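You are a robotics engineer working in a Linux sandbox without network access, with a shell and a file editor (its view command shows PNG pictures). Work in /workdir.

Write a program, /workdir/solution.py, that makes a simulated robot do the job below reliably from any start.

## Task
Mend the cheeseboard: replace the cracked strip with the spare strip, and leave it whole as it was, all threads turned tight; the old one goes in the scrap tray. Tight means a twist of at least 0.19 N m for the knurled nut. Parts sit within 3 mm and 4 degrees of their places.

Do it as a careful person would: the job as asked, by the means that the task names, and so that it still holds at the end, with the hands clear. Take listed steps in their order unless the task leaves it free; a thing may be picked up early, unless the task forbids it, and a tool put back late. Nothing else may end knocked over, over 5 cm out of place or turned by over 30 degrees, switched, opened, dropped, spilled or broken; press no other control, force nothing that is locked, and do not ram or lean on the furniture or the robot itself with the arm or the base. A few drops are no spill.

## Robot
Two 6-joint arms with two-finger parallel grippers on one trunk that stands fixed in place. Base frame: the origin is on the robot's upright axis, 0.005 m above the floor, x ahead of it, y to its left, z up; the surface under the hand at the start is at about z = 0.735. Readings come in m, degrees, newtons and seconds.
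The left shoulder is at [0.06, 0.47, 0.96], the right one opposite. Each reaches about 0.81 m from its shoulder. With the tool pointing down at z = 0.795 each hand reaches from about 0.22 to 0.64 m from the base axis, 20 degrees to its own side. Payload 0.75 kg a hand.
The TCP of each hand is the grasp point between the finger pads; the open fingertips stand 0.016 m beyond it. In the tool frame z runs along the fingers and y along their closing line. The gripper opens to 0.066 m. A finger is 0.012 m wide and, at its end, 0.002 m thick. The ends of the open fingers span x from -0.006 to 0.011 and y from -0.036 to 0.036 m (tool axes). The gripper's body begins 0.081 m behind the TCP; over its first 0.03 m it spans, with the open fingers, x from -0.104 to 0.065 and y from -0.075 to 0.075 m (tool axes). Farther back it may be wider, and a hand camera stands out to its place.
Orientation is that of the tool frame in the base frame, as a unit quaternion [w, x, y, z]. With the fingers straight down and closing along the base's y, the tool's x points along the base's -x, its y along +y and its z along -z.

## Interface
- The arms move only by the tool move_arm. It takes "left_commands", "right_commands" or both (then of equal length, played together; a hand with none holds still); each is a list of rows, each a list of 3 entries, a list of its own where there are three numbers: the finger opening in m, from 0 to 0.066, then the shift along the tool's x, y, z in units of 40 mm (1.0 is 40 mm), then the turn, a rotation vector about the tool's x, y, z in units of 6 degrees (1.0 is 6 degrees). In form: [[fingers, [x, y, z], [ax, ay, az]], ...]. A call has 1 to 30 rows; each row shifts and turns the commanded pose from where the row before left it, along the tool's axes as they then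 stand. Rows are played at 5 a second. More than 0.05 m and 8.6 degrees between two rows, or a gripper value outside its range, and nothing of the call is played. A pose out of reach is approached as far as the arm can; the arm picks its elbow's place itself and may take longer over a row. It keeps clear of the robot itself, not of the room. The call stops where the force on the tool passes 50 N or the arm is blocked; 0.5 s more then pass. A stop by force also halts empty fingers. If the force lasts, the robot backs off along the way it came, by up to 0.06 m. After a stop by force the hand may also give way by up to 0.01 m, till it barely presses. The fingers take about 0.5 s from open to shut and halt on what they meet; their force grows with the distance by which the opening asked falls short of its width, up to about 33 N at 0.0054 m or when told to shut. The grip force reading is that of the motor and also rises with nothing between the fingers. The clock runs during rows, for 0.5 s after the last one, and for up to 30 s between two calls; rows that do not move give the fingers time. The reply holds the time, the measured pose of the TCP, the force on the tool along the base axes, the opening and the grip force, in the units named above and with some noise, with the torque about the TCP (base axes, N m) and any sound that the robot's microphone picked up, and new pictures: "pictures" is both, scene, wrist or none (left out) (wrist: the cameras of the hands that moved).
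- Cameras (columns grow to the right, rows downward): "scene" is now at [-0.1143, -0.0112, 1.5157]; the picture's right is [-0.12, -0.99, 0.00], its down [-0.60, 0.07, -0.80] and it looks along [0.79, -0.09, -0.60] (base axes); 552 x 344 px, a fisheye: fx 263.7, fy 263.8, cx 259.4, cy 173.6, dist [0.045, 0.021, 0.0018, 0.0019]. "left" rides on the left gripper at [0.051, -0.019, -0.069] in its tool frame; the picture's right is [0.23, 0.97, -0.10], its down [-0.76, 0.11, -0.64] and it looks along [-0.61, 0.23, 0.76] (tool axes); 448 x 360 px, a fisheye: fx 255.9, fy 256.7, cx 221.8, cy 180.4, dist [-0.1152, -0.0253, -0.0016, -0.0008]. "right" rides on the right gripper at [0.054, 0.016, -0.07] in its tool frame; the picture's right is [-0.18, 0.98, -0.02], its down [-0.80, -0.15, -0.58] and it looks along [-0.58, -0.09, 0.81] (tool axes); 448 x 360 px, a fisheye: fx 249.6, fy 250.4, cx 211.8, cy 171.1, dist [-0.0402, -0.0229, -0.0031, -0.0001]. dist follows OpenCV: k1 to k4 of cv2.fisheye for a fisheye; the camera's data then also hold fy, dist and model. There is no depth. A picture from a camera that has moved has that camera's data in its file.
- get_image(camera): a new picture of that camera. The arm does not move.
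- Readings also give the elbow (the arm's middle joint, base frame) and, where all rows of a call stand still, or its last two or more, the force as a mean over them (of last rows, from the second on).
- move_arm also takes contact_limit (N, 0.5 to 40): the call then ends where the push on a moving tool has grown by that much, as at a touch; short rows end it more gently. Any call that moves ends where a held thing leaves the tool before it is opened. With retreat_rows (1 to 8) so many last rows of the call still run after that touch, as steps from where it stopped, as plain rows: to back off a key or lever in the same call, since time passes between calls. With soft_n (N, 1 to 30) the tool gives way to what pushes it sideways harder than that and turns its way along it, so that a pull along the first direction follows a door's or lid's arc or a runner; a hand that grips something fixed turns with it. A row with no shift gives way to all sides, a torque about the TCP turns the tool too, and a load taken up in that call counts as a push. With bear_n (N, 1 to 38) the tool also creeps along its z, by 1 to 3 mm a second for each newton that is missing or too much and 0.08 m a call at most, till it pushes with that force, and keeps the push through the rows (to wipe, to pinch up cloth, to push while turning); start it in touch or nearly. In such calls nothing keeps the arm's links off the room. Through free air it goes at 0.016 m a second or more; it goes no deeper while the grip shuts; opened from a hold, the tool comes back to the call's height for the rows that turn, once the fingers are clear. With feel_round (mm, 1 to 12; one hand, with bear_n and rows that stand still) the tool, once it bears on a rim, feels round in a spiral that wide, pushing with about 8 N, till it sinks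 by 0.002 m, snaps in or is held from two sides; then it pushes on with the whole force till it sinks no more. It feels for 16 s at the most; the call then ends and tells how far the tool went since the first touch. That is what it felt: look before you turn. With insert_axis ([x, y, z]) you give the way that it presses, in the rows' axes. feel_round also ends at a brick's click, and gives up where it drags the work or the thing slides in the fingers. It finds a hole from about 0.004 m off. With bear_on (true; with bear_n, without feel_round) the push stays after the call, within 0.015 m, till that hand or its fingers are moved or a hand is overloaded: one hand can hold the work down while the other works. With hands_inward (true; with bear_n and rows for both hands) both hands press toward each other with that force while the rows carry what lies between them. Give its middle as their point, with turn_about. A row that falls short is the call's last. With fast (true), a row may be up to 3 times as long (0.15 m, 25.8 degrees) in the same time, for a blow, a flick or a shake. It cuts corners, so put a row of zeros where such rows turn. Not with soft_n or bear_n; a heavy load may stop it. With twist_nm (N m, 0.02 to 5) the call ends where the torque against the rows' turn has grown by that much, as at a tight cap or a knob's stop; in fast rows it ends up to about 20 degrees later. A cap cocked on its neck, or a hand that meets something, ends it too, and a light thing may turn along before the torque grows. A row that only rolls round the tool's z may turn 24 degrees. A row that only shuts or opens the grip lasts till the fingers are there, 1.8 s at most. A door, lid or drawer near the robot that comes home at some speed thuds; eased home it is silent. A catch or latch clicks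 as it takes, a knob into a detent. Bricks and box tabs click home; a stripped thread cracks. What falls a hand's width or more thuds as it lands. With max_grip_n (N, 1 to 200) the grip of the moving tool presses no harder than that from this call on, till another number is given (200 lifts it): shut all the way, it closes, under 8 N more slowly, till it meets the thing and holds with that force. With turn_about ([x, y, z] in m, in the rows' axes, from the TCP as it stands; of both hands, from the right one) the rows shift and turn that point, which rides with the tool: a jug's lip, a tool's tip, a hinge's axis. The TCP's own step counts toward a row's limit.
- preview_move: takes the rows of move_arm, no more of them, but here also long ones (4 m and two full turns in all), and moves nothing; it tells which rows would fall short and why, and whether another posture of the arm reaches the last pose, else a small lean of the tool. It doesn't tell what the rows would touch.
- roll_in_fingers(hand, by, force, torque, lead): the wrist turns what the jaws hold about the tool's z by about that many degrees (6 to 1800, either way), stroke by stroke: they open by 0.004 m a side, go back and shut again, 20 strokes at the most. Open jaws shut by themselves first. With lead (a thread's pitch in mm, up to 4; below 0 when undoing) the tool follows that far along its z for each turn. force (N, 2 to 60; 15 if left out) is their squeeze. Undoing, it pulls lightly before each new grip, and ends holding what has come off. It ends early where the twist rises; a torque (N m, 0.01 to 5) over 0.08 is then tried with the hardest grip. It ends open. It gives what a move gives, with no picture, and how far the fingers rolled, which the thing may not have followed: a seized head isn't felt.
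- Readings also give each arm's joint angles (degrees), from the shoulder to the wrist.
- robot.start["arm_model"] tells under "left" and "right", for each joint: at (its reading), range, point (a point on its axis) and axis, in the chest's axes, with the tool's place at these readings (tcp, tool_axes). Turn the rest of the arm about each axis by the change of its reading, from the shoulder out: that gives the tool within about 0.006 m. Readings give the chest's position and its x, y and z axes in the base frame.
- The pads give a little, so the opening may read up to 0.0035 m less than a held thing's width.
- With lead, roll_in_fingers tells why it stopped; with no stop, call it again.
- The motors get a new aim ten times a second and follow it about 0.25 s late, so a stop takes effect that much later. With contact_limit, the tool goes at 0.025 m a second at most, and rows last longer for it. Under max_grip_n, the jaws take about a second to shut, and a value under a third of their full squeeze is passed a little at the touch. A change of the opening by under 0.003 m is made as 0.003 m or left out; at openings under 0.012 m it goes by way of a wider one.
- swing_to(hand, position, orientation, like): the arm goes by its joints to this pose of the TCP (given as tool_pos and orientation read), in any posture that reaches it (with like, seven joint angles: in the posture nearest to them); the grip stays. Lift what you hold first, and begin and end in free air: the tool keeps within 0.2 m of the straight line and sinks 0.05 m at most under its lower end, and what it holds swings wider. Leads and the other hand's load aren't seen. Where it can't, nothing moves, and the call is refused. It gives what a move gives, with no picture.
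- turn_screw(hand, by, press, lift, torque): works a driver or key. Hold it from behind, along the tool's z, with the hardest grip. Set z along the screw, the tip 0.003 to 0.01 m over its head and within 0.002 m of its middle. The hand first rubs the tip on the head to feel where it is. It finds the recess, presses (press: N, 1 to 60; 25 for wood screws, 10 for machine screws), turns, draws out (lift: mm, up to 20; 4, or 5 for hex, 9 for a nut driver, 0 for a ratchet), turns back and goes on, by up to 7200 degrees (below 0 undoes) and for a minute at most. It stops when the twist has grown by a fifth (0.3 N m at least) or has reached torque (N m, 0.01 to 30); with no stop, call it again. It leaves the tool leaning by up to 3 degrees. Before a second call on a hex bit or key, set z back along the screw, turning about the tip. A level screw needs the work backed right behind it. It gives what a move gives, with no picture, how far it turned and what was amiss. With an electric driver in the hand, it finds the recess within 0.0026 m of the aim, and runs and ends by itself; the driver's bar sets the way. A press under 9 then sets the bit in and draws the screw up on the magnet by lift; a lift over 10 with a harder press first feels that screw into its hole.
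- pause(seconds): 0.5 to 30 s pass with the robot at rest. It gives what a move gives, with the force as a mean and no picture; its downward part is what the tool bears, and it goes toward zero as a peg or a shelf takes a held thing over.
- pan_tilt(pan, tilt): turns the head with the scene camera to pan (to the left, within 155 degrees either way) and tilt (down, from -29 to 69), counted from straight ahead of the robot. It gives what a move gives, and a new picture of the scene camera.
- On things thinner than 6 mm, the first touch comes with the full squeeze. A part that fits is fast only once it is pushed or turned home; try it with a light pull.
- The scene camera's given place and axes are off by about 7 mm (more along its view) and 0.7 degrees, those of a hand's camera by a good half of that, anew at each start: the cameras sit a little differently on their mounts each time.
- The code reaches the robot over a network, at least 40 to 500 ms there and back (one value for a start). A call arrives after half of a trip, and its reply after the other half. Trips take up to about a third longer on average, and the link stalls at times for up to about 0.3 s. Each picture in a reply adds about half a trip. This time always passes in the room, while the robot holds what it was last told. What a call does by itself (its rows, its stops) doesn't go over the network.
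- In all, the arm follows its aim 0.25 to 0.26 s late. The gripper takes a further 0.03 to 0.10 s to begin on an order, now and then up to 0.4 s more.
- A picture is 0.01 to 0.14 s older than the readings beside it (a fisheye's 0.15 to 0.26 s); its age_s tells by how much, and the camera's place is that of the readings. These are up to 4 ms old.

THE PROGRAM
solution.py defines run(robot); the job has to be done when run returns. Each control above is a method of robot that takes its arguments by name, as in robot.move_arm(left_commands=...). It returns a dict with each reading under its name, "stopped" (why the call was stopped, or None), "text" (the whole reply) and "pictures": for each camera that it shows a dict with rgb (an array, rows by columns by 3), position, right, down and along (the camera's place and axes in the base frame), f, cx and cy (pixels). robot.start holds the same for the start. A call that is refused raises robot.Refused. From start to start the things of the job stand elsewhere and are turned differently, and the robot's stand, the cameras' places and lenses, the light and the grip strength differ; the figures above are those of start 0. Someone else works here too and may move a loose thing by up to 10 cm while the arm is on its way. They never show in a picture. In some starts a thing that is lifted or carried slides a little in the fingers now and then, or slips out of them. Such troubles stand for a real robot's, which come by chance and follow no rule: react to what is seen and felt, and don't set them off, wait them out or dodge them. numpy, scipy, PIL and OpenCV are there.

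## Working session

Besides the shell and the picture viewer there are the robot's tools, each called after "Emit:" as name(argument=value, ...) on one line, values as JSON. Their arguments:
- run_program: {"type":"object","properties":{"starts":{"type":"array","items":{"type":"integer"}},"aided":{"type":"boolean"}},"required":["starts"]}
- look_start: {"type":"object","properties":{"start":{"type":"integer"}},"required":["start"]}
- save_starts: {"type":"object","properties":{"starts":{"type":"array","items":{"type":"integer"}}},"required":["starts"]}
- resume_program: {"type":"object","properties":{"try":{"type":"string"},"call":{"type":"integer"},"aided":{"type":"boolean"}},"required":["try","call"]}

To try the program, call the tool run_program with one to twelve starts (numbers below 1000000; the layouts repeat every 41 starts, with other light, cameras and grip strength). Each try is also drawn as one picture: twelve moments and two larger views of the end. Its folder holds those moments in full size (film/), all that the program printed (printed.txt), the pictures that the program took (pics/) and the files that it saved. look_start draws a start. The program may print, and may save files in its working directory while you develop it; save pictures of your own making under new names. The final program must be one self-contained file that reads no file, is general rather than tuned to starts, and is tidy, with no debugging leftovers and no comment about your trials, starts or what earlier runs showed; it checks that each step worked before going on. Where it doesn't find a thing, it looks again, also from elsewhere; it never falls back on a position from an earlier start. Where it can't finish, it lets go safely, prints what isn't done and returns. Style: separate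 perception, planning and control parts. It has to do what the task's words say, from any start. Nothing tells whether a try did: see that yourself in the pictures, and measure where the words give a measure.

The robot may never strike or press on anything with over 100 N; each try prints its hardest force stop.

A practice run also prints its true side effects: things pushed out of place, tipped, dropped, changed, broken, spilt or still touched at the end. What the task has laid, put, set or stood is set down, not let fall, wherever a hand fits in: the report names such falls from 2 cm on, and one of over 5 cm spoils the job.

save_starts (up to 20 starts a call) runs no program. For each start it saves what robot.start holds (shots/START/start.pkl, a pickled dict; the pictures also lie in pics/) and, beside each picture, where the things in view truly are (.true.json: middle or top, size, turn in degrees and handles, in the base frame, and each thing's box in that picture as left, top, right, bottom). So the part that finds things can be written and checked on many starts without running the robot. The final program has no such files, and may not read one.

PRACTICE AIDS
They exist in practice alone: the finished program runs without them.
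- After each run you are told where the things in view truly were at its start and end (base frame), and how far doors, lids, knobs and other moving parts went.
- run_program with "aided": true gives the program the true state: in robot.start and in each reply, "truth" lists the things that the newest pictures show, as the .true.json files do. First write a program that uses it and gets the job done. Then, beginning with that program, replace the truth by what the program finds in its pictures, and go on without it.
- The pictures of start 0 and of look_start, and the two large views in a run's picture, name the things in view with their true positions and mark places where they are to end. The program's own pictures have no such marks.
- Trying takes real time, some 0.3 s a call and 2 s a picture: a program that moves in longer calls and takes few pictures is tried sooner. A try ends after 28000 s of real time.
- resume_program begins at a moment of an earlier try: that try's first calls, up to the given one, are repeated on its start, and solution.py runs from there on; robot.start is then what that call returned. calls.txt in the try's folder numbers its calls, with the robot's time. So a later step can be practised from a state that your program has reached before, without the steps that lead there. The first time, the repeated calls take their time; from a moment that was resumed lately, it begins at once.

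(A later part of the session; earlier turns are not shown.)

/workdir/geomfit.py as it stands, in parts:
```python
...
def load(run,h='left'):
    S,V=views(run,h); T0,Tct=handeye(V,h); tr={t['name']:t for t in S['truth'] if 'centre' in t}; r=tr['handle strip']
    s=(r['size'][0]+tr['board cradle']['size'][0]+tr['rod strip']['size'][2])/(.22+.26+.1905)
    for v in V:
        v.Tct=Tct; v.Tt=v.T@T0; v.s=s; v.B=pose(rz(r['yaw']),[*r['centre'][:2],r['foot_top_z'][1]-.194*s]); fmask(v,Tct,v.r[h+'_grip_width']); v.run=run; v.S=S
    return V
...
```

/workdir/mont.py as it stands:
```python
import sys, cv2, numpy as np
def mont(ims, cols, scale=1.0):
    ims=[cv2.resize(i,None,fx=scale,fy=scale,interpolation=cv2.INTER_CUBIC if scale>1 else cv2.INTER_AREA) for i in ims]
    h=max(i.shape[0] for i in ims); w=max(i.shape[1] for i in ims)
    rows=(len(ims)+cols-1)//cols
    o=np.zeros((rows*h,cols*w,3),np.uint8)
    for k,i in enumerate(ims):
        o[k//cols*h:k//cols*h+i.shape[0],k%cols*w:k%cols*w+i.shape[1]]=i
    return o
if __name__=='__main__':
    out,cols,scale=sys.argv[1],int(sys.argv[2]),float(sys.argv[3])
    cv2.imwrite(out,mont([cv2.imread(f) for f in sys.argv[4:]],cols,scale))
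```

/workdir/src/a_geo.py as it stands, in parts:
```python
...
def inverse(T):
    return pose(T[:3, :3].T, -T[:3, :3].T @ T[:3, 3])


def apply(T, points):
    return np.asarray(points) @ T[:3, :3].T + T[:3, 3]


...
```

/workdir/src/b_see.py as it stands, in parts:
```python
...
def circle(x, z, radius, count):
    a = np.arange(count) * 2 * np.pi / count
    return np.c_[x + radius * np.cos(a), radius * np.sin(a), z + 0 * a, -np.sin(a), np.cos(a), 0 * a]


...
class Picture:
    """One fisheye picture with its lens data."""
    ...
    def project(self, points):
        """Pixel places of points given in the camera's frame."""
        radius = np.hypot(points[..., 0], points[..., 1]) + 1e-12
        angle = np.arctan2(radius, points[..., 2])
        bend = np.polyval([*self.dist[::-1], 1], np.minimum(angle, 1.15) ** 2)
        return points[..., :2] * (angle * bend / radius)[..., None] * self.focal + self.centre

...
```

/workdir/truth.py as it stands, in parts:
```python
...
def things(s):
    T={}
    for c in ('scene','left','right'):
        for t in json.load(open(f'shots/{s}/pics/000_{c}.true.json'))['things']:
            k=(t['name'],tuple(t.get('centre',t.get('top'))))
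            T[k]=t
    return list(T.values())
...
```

View /workdir/v/m.jpg

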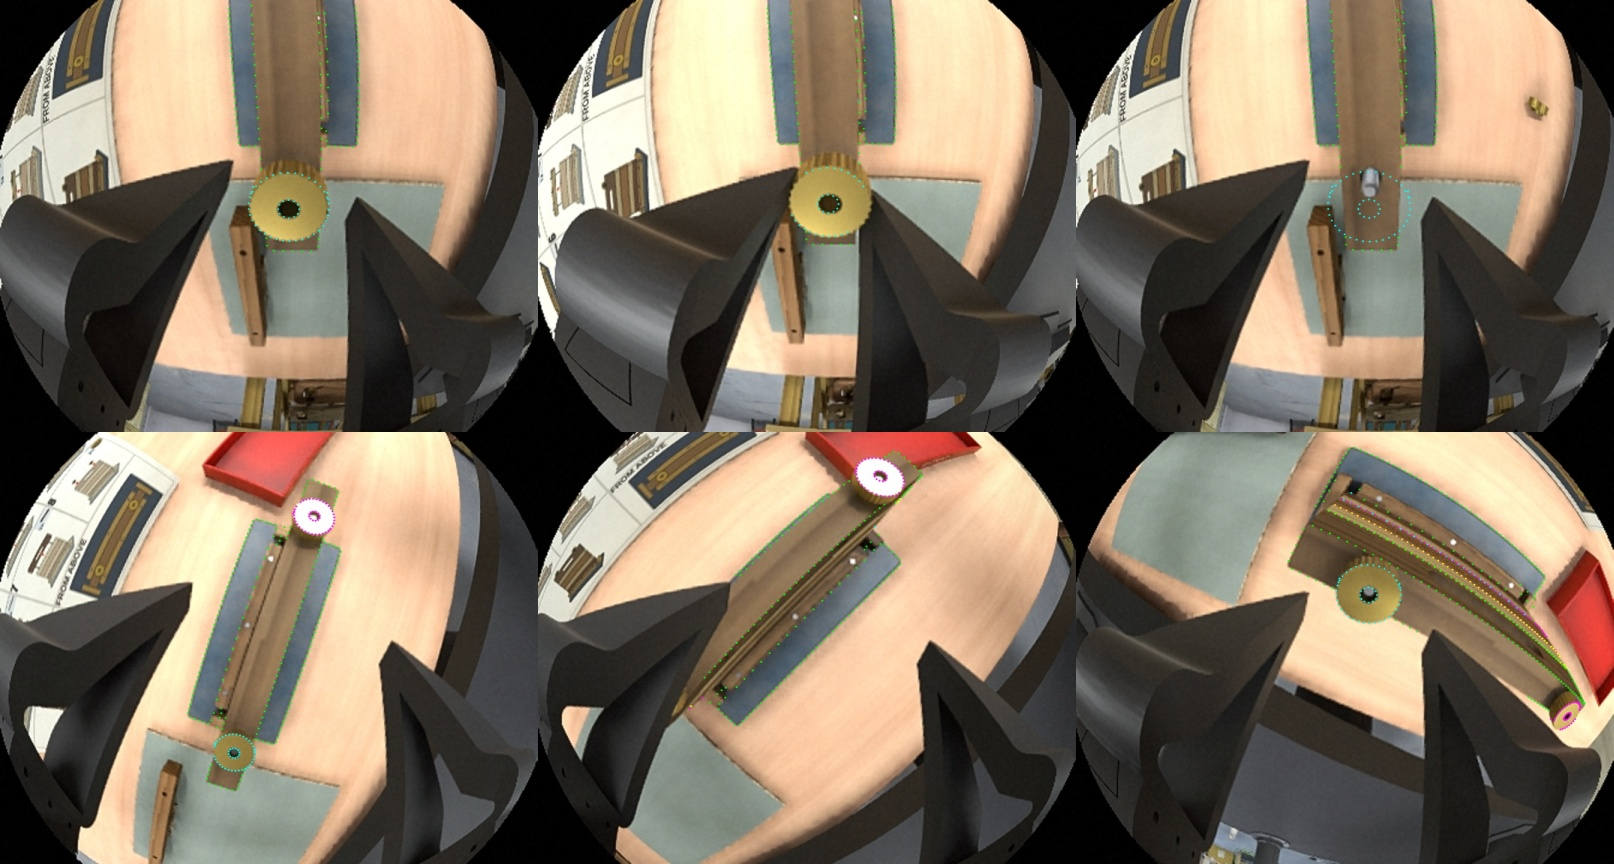

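View /workdir/v/m2.jpg

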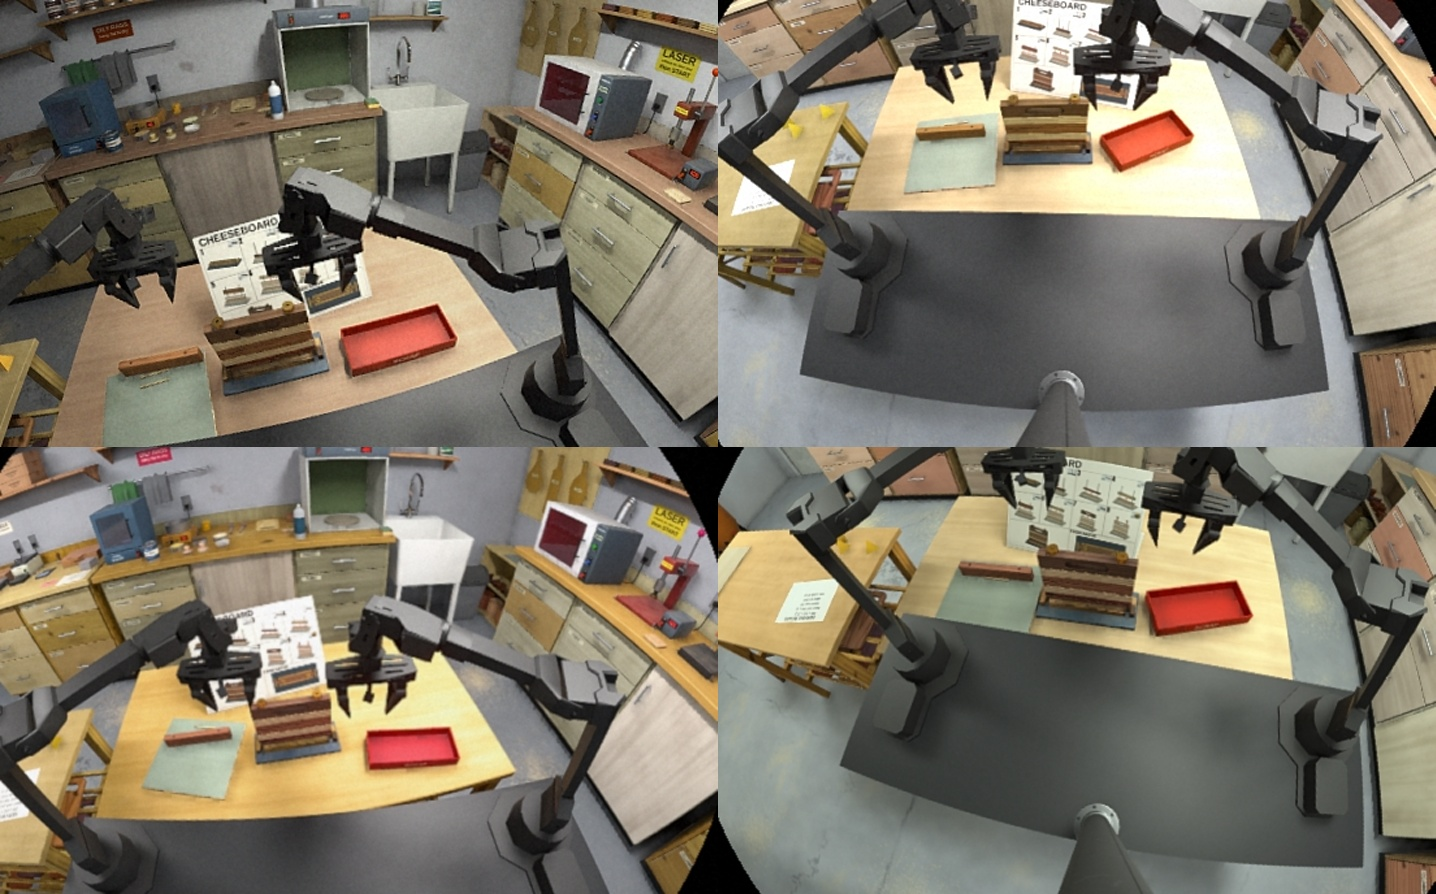

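```bash
cd /workdir && cat > plate.py <<'EOF'
import sys; sys.path.insert(0,'src')
from x_dev import *
from truth import things
ims=[]
for k in (35,9,19,0):
    st=pickle.load(open(f'shots/{k}/start.pkl','rb'))
    for c in ('scene','right'):
        p=Picture(c,st['pictures'][c]); im=cv2.resize(p.rgb[...,::-1],None,fx=2,fy=2)
        im=np.clip((im/255.)**.6*255,0,255).astype(np.uint8)
        for z,col in((.74,(0,255,0)),(.81,(0,0,255))):
          for x in (.2,):
            P=np.c_[np.full(60,x),np.linspace(-.6,.6,60),np.full(60,z)]
            for u in p.project(apply(inverse(p.stated),P)): cv2.circle(im,tuple((u*2).astype(int).tolist()),2,col,-1)
        cv2.imwrite(f'v/p_{k}_{c}.png',im)
for k in range(40):
    T=things(k); g=lambda n:([t for t in T if t['name']==n and 'centre' in t]+[None])[0]
    print(k,*[(n[:5],g(n)['centre'][:2],g(n)['yaw']) for n in('rod strip','spare strip','repair parts board','scrap tray','leaflet') if g(n)])
EOF
python3 plate.py; python3 mont.py v/m.jpg 2 0.7 v/p_35_scene.png v/p_35_right.png v/p_19_scene.png v/p_19_right.png
```

```text
0 ('rod s', [0.503, 0.077], -89.0) ('spare', [0.554, 0.373], -89.0) ('repai', [0.469, 0.372], -89.0) ('scrap', [0.37, -0.196], -96.0)
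1 ('rod s', [0.4, 0.103], -83.0) ('spare', [0.421, 0.403], -83.0) ('repai', [0.336, 0.393], -83.0) ('scrap', [0.498, -0.176], -93.0) ('leafl', [0.684, 0.176], -89.0)
2 ('rod s', [0.419, 0.138], -93.0) ('spare', [0.5, 0.429], -93.0) ('repai', [0.407, 0.434], -93.0) ('scrap', [0.388, -0.221], -97.0) ('leafl', [0.673, 0.163], -92.0)
3 ('rod s', [0.394, 0.131], -93.0) ('spare', [0.473, 0.423], -93.0) ('repai', [0.377, 0.427], -93.0) ('scrap', [0.344, -0.181], -99.0) ('leafl', [0.652, 0.167], -96.0)
4 ('rod s', [0.416, 0.019], -90.0) ('spare', [0.479, 0.314], -90.0) ('repai', [0.386, 0.314], -90.0) ('scrap', [0.379, -0.298], -91.0)
5 ('rod s', [0.422, 0.109], -94.0) ('spare', [0.503, 0.399], -94.0) ('repai', [0.412, 0.406], -94.0) ('scrap', [0.426, -0.209], -107.0)
6 ('rod s', [0.411, 0.121], -86.0) ('spare', [0.449, 0.42], -86.0) ('repai', [0.361, 0.414], -86.0) ('scrap', [0.34, -0.19], -86.0)
7 ('rod s', [0.445, 0.087], -91.0) ('spare', [0.51, 0.381], -91.0) ('repai', [0.42, 0.382], -91.0) ('scrap', [0.338, -0.243], -91.0)
8 ('rod s', [0.368, 0.112], -91.0) ('spare', [0.428, 0.407], -91.0) ('repai', [0.34, 0.407], -91.0) ('scrap', [0.37, -0.186], -97.0)
9 ('rod s', [0.372, 0.09], -88.0) ('spare', [0.425, 0.386], -88.0) ('repai', [0.299, 0.395], -82.0) ('scrap', [0.35, -0.23], -90.0) ('leafl', [0.582, 0.011], -81.0)
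10 ('rod s', [0.391, 0.071], -90.0) ('spare', [0.46, 0.366], -90.0) ('repai', [0.364, 0.367], -90.0) ('scrap', [0.368, -0.273], -94.0) ('leafl', [0.641, -0.031], -99.0)
11 ('rod s', [0.427, 0.095], -88.0) ('spare', [0.478, 0.392], -88.0) ('repai', [0.385, 0.388], -88.0) ('scrap', [0.353, -0.213], -90.0)
12 ('rod s', [0.408, 0.14], -92.0) ('spare', [0.475, 0.433], -92.0) ('repai', [0.39, 0.436], -92.0) ('scrap', [0.381, -0.162], -61.0)
13 ('rod s', [0.452, 0.076], -84.0) ('spare', [0.486, 0.376], -84.0) ('scrap', [0.414, -0.232], -94.0)
14 ('rod s', [0.38, 0.136], -88.0) ('spare', [0.433, 0.433], -88.0) ('repai', [0.341, 0.43], -88.0) ('scrap', [0.451, -0.165], -96.0) ('leafl', [0.627, 0.247], -90.0)
15 ('rod s', [0.411, 0.137], -94.0) ('spare', [0.497, 0.426], -94.0) ('repai', [0.402, 0.433], -94.0) ('scrap', [0.312, -0.188], -94.0)
16 ('rod s', [0.379, 0.122], -90.0) ('spare', [0.439, 0.417], -90.0) ('scrap', [0.386, -0.193], -77.0) ('leafl', [0.655, 0.022], -88.0)
17 ('rod s', [0.439, 0.11], -88.0) ('spare', [0.484, 0.408], -88.0) ('repai', [0.397, 0.404], -88.0) ('scrap', [0.372, -0.174], -89.0)
18 ('rod s', [0.427, 0.109], -96.0) ('spare', [0.516, 0.397], -96.0) ('repai', [0.426, 0.406], -96.0) ('scrap', [0.372, -0.203], -98.0) ('leafl', [0.721, 0.182], -97.0)
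19 ('rod s', [0.424, 0.059], -88.0) ('spare', [0.471, 0.356], -88.0) ('repai', [0.42, 0.344], -85.0) ('scrap', [0.461, -0.233], -62.0)
20 ('rod s', [0.442, 0.036], -88.0) ('spare', [0.487, 0.333], -88.0) ('repai', [0.4, 0.329], -88.0) ('scrap', [0.451, -0.255], -82.0)
21 ('rod s', [0.447, 0.157], -87.0) ('spare', [0.491, 0.455], -87.0) ('scrap', [0.376, -0.165], -100.0)
22 ('rod s', [0.368, 0.077], -95.0) ('spare', [0.45, 0.366], -95.0) ('repai', [0.363, 0.373], -95.0) ('scrap', [0.338, -0.224], -85.0) ('leafl', [0.623, -0.018], -83.0)
23 ('rod s', [0.418, 0.096], -86.0) ('spare', [0.452, 0.395], -86.0) ('repai', [0.367, 0.388], -86.0) ('scrap', [0.464, -0.194], -82.0) ('leafl', [0.703, 0.108], -88.0)
24 ('rod s', [0.456, 0.058], -86.0) ('spare', [0.5, 0.357], -86.0) ('repai', [0.406, 0.351], -86.0) ('scrap', [0.503, -0.262], -85.0)
25 ('rod s', [0.441, 0.088], -84.0) ('spare', [0.471, 0.387], -84.0) ('scrap', [0.362, -0.248], -91.0)
26 ('rod s', [0.436, 0.039], -92.0) ('spare', [0.505, 0.332], -92.0) ('repai', [0.415, 0.335], -92.0) ('scrap', [0.35, -0.286], -111.0)
27 ('rod s', [0.407, 0.207], -85.0) ('spare', [0.444, 0.506], -85.0) ('repai', [0.354, 0.499], -85.0) ('scrap', [0.45, -0.091], -88.0) ('leafl', [0.67, 0.256], -80.0)
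28 ('rod s', [0.382, 0.101], -86.0) ('spare', [0.417, 0.399], -86.0) ('repai', [0.333, 0.393], -86.0) ('scrap', [0.429, -0.186], -79.0)
29 ('rod s', [0.451, 0.09], -95.0) ('spare', [0.536, 0.379], -95.0) ('repai', [0.445, 0.386], -95.0) ('scrap', [0.337, -0.236], -86.0)
30 ('rod s', [0.442, 0.083], -92.0) ('spare', [0.516, 0.376], -92.0) ('repai', [0.423, 0.379], -92.0) ('scrap', [0.412, -0.246], -106.0)
31 ('rod s', [0.399, 0.159], -90.0) ('spare', [0.466, 0.454], -90.0) ('scrap', [0.417, -0.177], -86.0)
32 ('rod s', [0.404, 0.092], -97.0) ('spare', [0.492, 0.379], -97.0) ('repai', [0.409, 0.389], -97.0) ('scrap', [0.273, -0.192], -101.0) ('leafl', [0.657, 0.034], -109.0)
33 ('rod s', [0.479, 0.146], -86.0) ('spare', [0.524, 0.445], -86.0) ('scrap', [0.359, -0.12], -82.0)
34 ('rod s', [0.4, 0.121], -96.0) ('spare', [0.492, 0.409], -96.0) ('repai', [0.399, 0.418], -96.0) ('scrap', [0.352, -0.215], -97.0)
35 ('rod s', [0.344, 0.127], -88.0) ('spare', [0.4, 0.424], -88.0) ('repai', [0.304, 0.421], -88.0) ('scrap', [0.392, -0.185], -69.0) ('leafl', [0.602, 0.22], -96.0)
36 ('rod s', [0.482, 0.09], -94.0) ('spare', [0.56, 0.381], -94.0) ('scrap', [0.333, -0.21], -100.0)
37 ('rod s', [0.44, 0.058], -85.0) ('spare', [0.466, 0.357], -85.0) ('repai', [0.419, 0.363], -99.0) ('scrap', [0.375, -0.268], -94.0)
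38 ('rod s', [0.422, 0.095], -87.0) ('spare', [0.47, 0.393], -87.0) ('repai', [0.377, 0.388], -87.0) ('scrap', [0.404, -0.22], -93.0)
39 ('rod s', [0.373, 0.111], -90.0) ('spare', [0.427, 0.406], -90.0) ('repai', [0.342, 0.406], -90.0) ('scrap', [0.452, -0.162], -133.0) ('leafl', [0.638, 0.218], -93.0)
```

View /workdir/v/m.jpg

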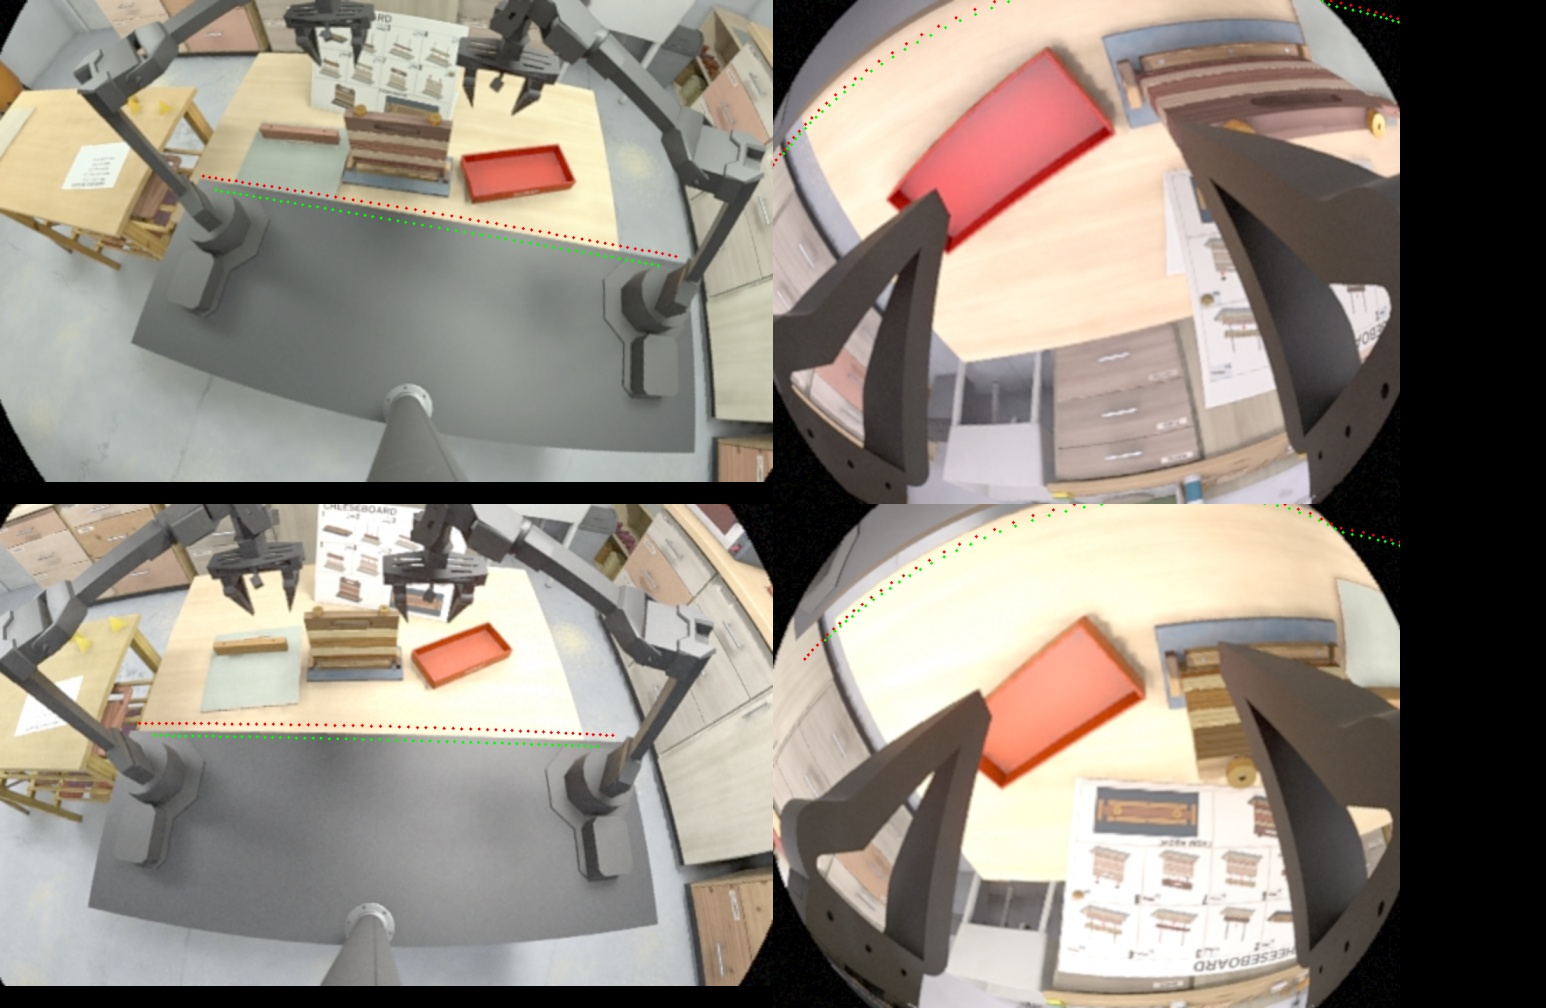

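```bash
cd /workdir && ls && cat mk.sh && cat src/a_geo.py
```

```text
__pycache__
dev.py
exp1.py
exp2.py
geomfit.py
jt.py
kin.py
lagfit.py
mk.sh
mont.py
pics
plate.py
runs
shots
solution.py
src
start0
strokes.py
truth.py
v
vis0.py
#!/bin/bash
# concatenate development modules from src/ into solution.py
cd /workdir/src; cat "$@" | grep -v -E '^from [a-z]_[a-z_0-9]* import' > /workdir/solution.py
python3 -m py_compile /workdir/solution.py
"""Mend the cheeseboard: swap the cracked strip for the spare and tighten both nuts.

The file has five parts: geometry, perception, planning, control and the job itself.
Lengths are in metres and angles in radians unless a name says otherwise.
"""

import cv2
import numpy as np
from scipy.spatial import cKDTree
from scipy.spatial.transform import Rotation

MM = 1e-3
DEG = np.pi / 180


class Trouble(Exception):
    """A step could not be done or could not be confirmed."""


# ======================================================================================
# Geometry
# ======================================================================================

def unit(v):
    v = np.asarray(v, float)
    return v / (np.linalg.norm(v, axis=-1, keepdims=True) + 1e-12)


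def rot(vector):
    return cv2.Rodrigues(np.array(vector, float))[0]


def rotvec(R):
    return Rotation.from_matrix(R[:3, :3]).as_rotvec()


def pose(R=np.eye(3), p=(0, 0, 0)):
    T = np.eye(4)
    T[:3, :3], T[:3, 3] = R[:3, :3], p
    return T


def shift(x=0.0, y=0.0, z=0.0):
    return pose(p=(x, y, z))


def turn(x=0.0, y=0.0, z=0.0):
    return pose(rot((x, y, z)))


def nudge(twist):
    return pose(rot(twist[3:]), twist[:3])


def inverse(T):
    return pose(T[:3, :3].T, -T[:3, :3].T @ T[:3, 3])


def apply(T, points):
    return np.asarray(points) @ T[:3, :3].T + T[:3, 3]


def heading(T):
    return np.arctan2(T[1, 0], T[0, 0])


def wrap(angle, period=2 * np.pi):
    return (angle + period / 2) % period - period / 2


def between(A, B, share):
    w = rotvec(A[:3, :3].T @ B[:3, :3])
    return pose(A[:3, :3] @ rot(w * share), A[:3, 3] + share * (B[:3, 3] - A[:3, 3]))


def apart(A, B):
    """Distance and angle between two poses."""
    D = inverse(A) @ B
    return np.linalg.norm(D[:3, 3]), np.linalg.norm(rotvec(D))


def read_pose(reply, side):
    w, x, y, z = reply[side + "_orientation"]
    return pose(Rotation.from_quat([x, y, z, w]).as_matrix(), reply[side + "_tool_pos"])


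class Linkage:
    """An arm as swing, shoulder, elbow, forearm roll, wrist bend and tool roll."""

    LOW = np.array([-170, -85, 14, -170, 12, -172]) * DEG
    HIGH = np.array([170, 78, 160, 170, 122, 172]) * DEG

    def __init__(self, start, side):
        model = start["arm_model"][side]
        joints = np.array([model["point"][i] for i in (1, 3, 5)] + [model["tcp"]])
        self.shoulder = joints[0] + start["chest position"]
        self.upper, self.fore, self.hand = np.linalg.norm(np.diff(joints, axis=0), axis=1)

    def frames(self, q):
        elbow = shift(*self.shoulder) @ turn(z=q[0]) @ turn(y=q[1]) @ shift(z=self.upper)
        wrist = elbow @ turn(y=q[2]) @ shift(z=self.fore) @ turn(z=q[3])
        return elbow, wrist, wrist @ turn(y=q[4]) @ shift(z=self.hand) @ turn(z=q[5])

    def forward(self, q):
        return self.frames(q)[2]

    def solve(self, T):
        """Joint angles with the elbow up and the wrist bent forward."""
        w = T[:3, 3] - self.hand * T[:3, 2] - self.shoulder
        a, b = self.upper, self.fore
        elbow = np.arccos(np.clip((w @ w - a * a - b * b) / (2 * a * b), -1, 1))
        lift = np.arctan2(np.hypot(w[0], w[1]), w[2]) - np.arctan2(b * np.sin(elbow), a + b * np.cos(elbow))
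        swing = np.arctan2(w[1], w[0])
        R = (turn(z=swing) @ turn(y=lift + elbow))[:3, :3].T @ T[:3, :3]
        return np.array([swing, lift, elbow, np.arctan2(R[1, 2], R[0, 2]),
                         np.arccos(np.clip(R[2, 2], -1, 1)), np.arctan2(R[2, 1], -R[2, 0])])

    def allows(self, q, margin=0.0):
        return bool(np.all(q > self.LOW + margin) and np.all(q < self.HIGH - margin))

    def loads(self, q):
        """Rough torque of the arm's own weight on each joint, in N m."""
        elbow, wrist, tool = self.frames(q)
        s, e, w = self.shoulder, elbow[:3, 3], wrist[:3, 3]
        hand = 9 * 0.08 * tool[:3, 2]
        fore = hand + 14 * (w - e)
        upper = fore + 25 * (e - s)
        axes = elbow[:3, 1], elbow[:3, 1], wrist[:3, 2], wrist[:3, 1]
        return np.array([0, *(a[1] * m[0] - a[0] * m[1] for a, m in zip(axes, (upper, fore, hand, hand))), 0])
```

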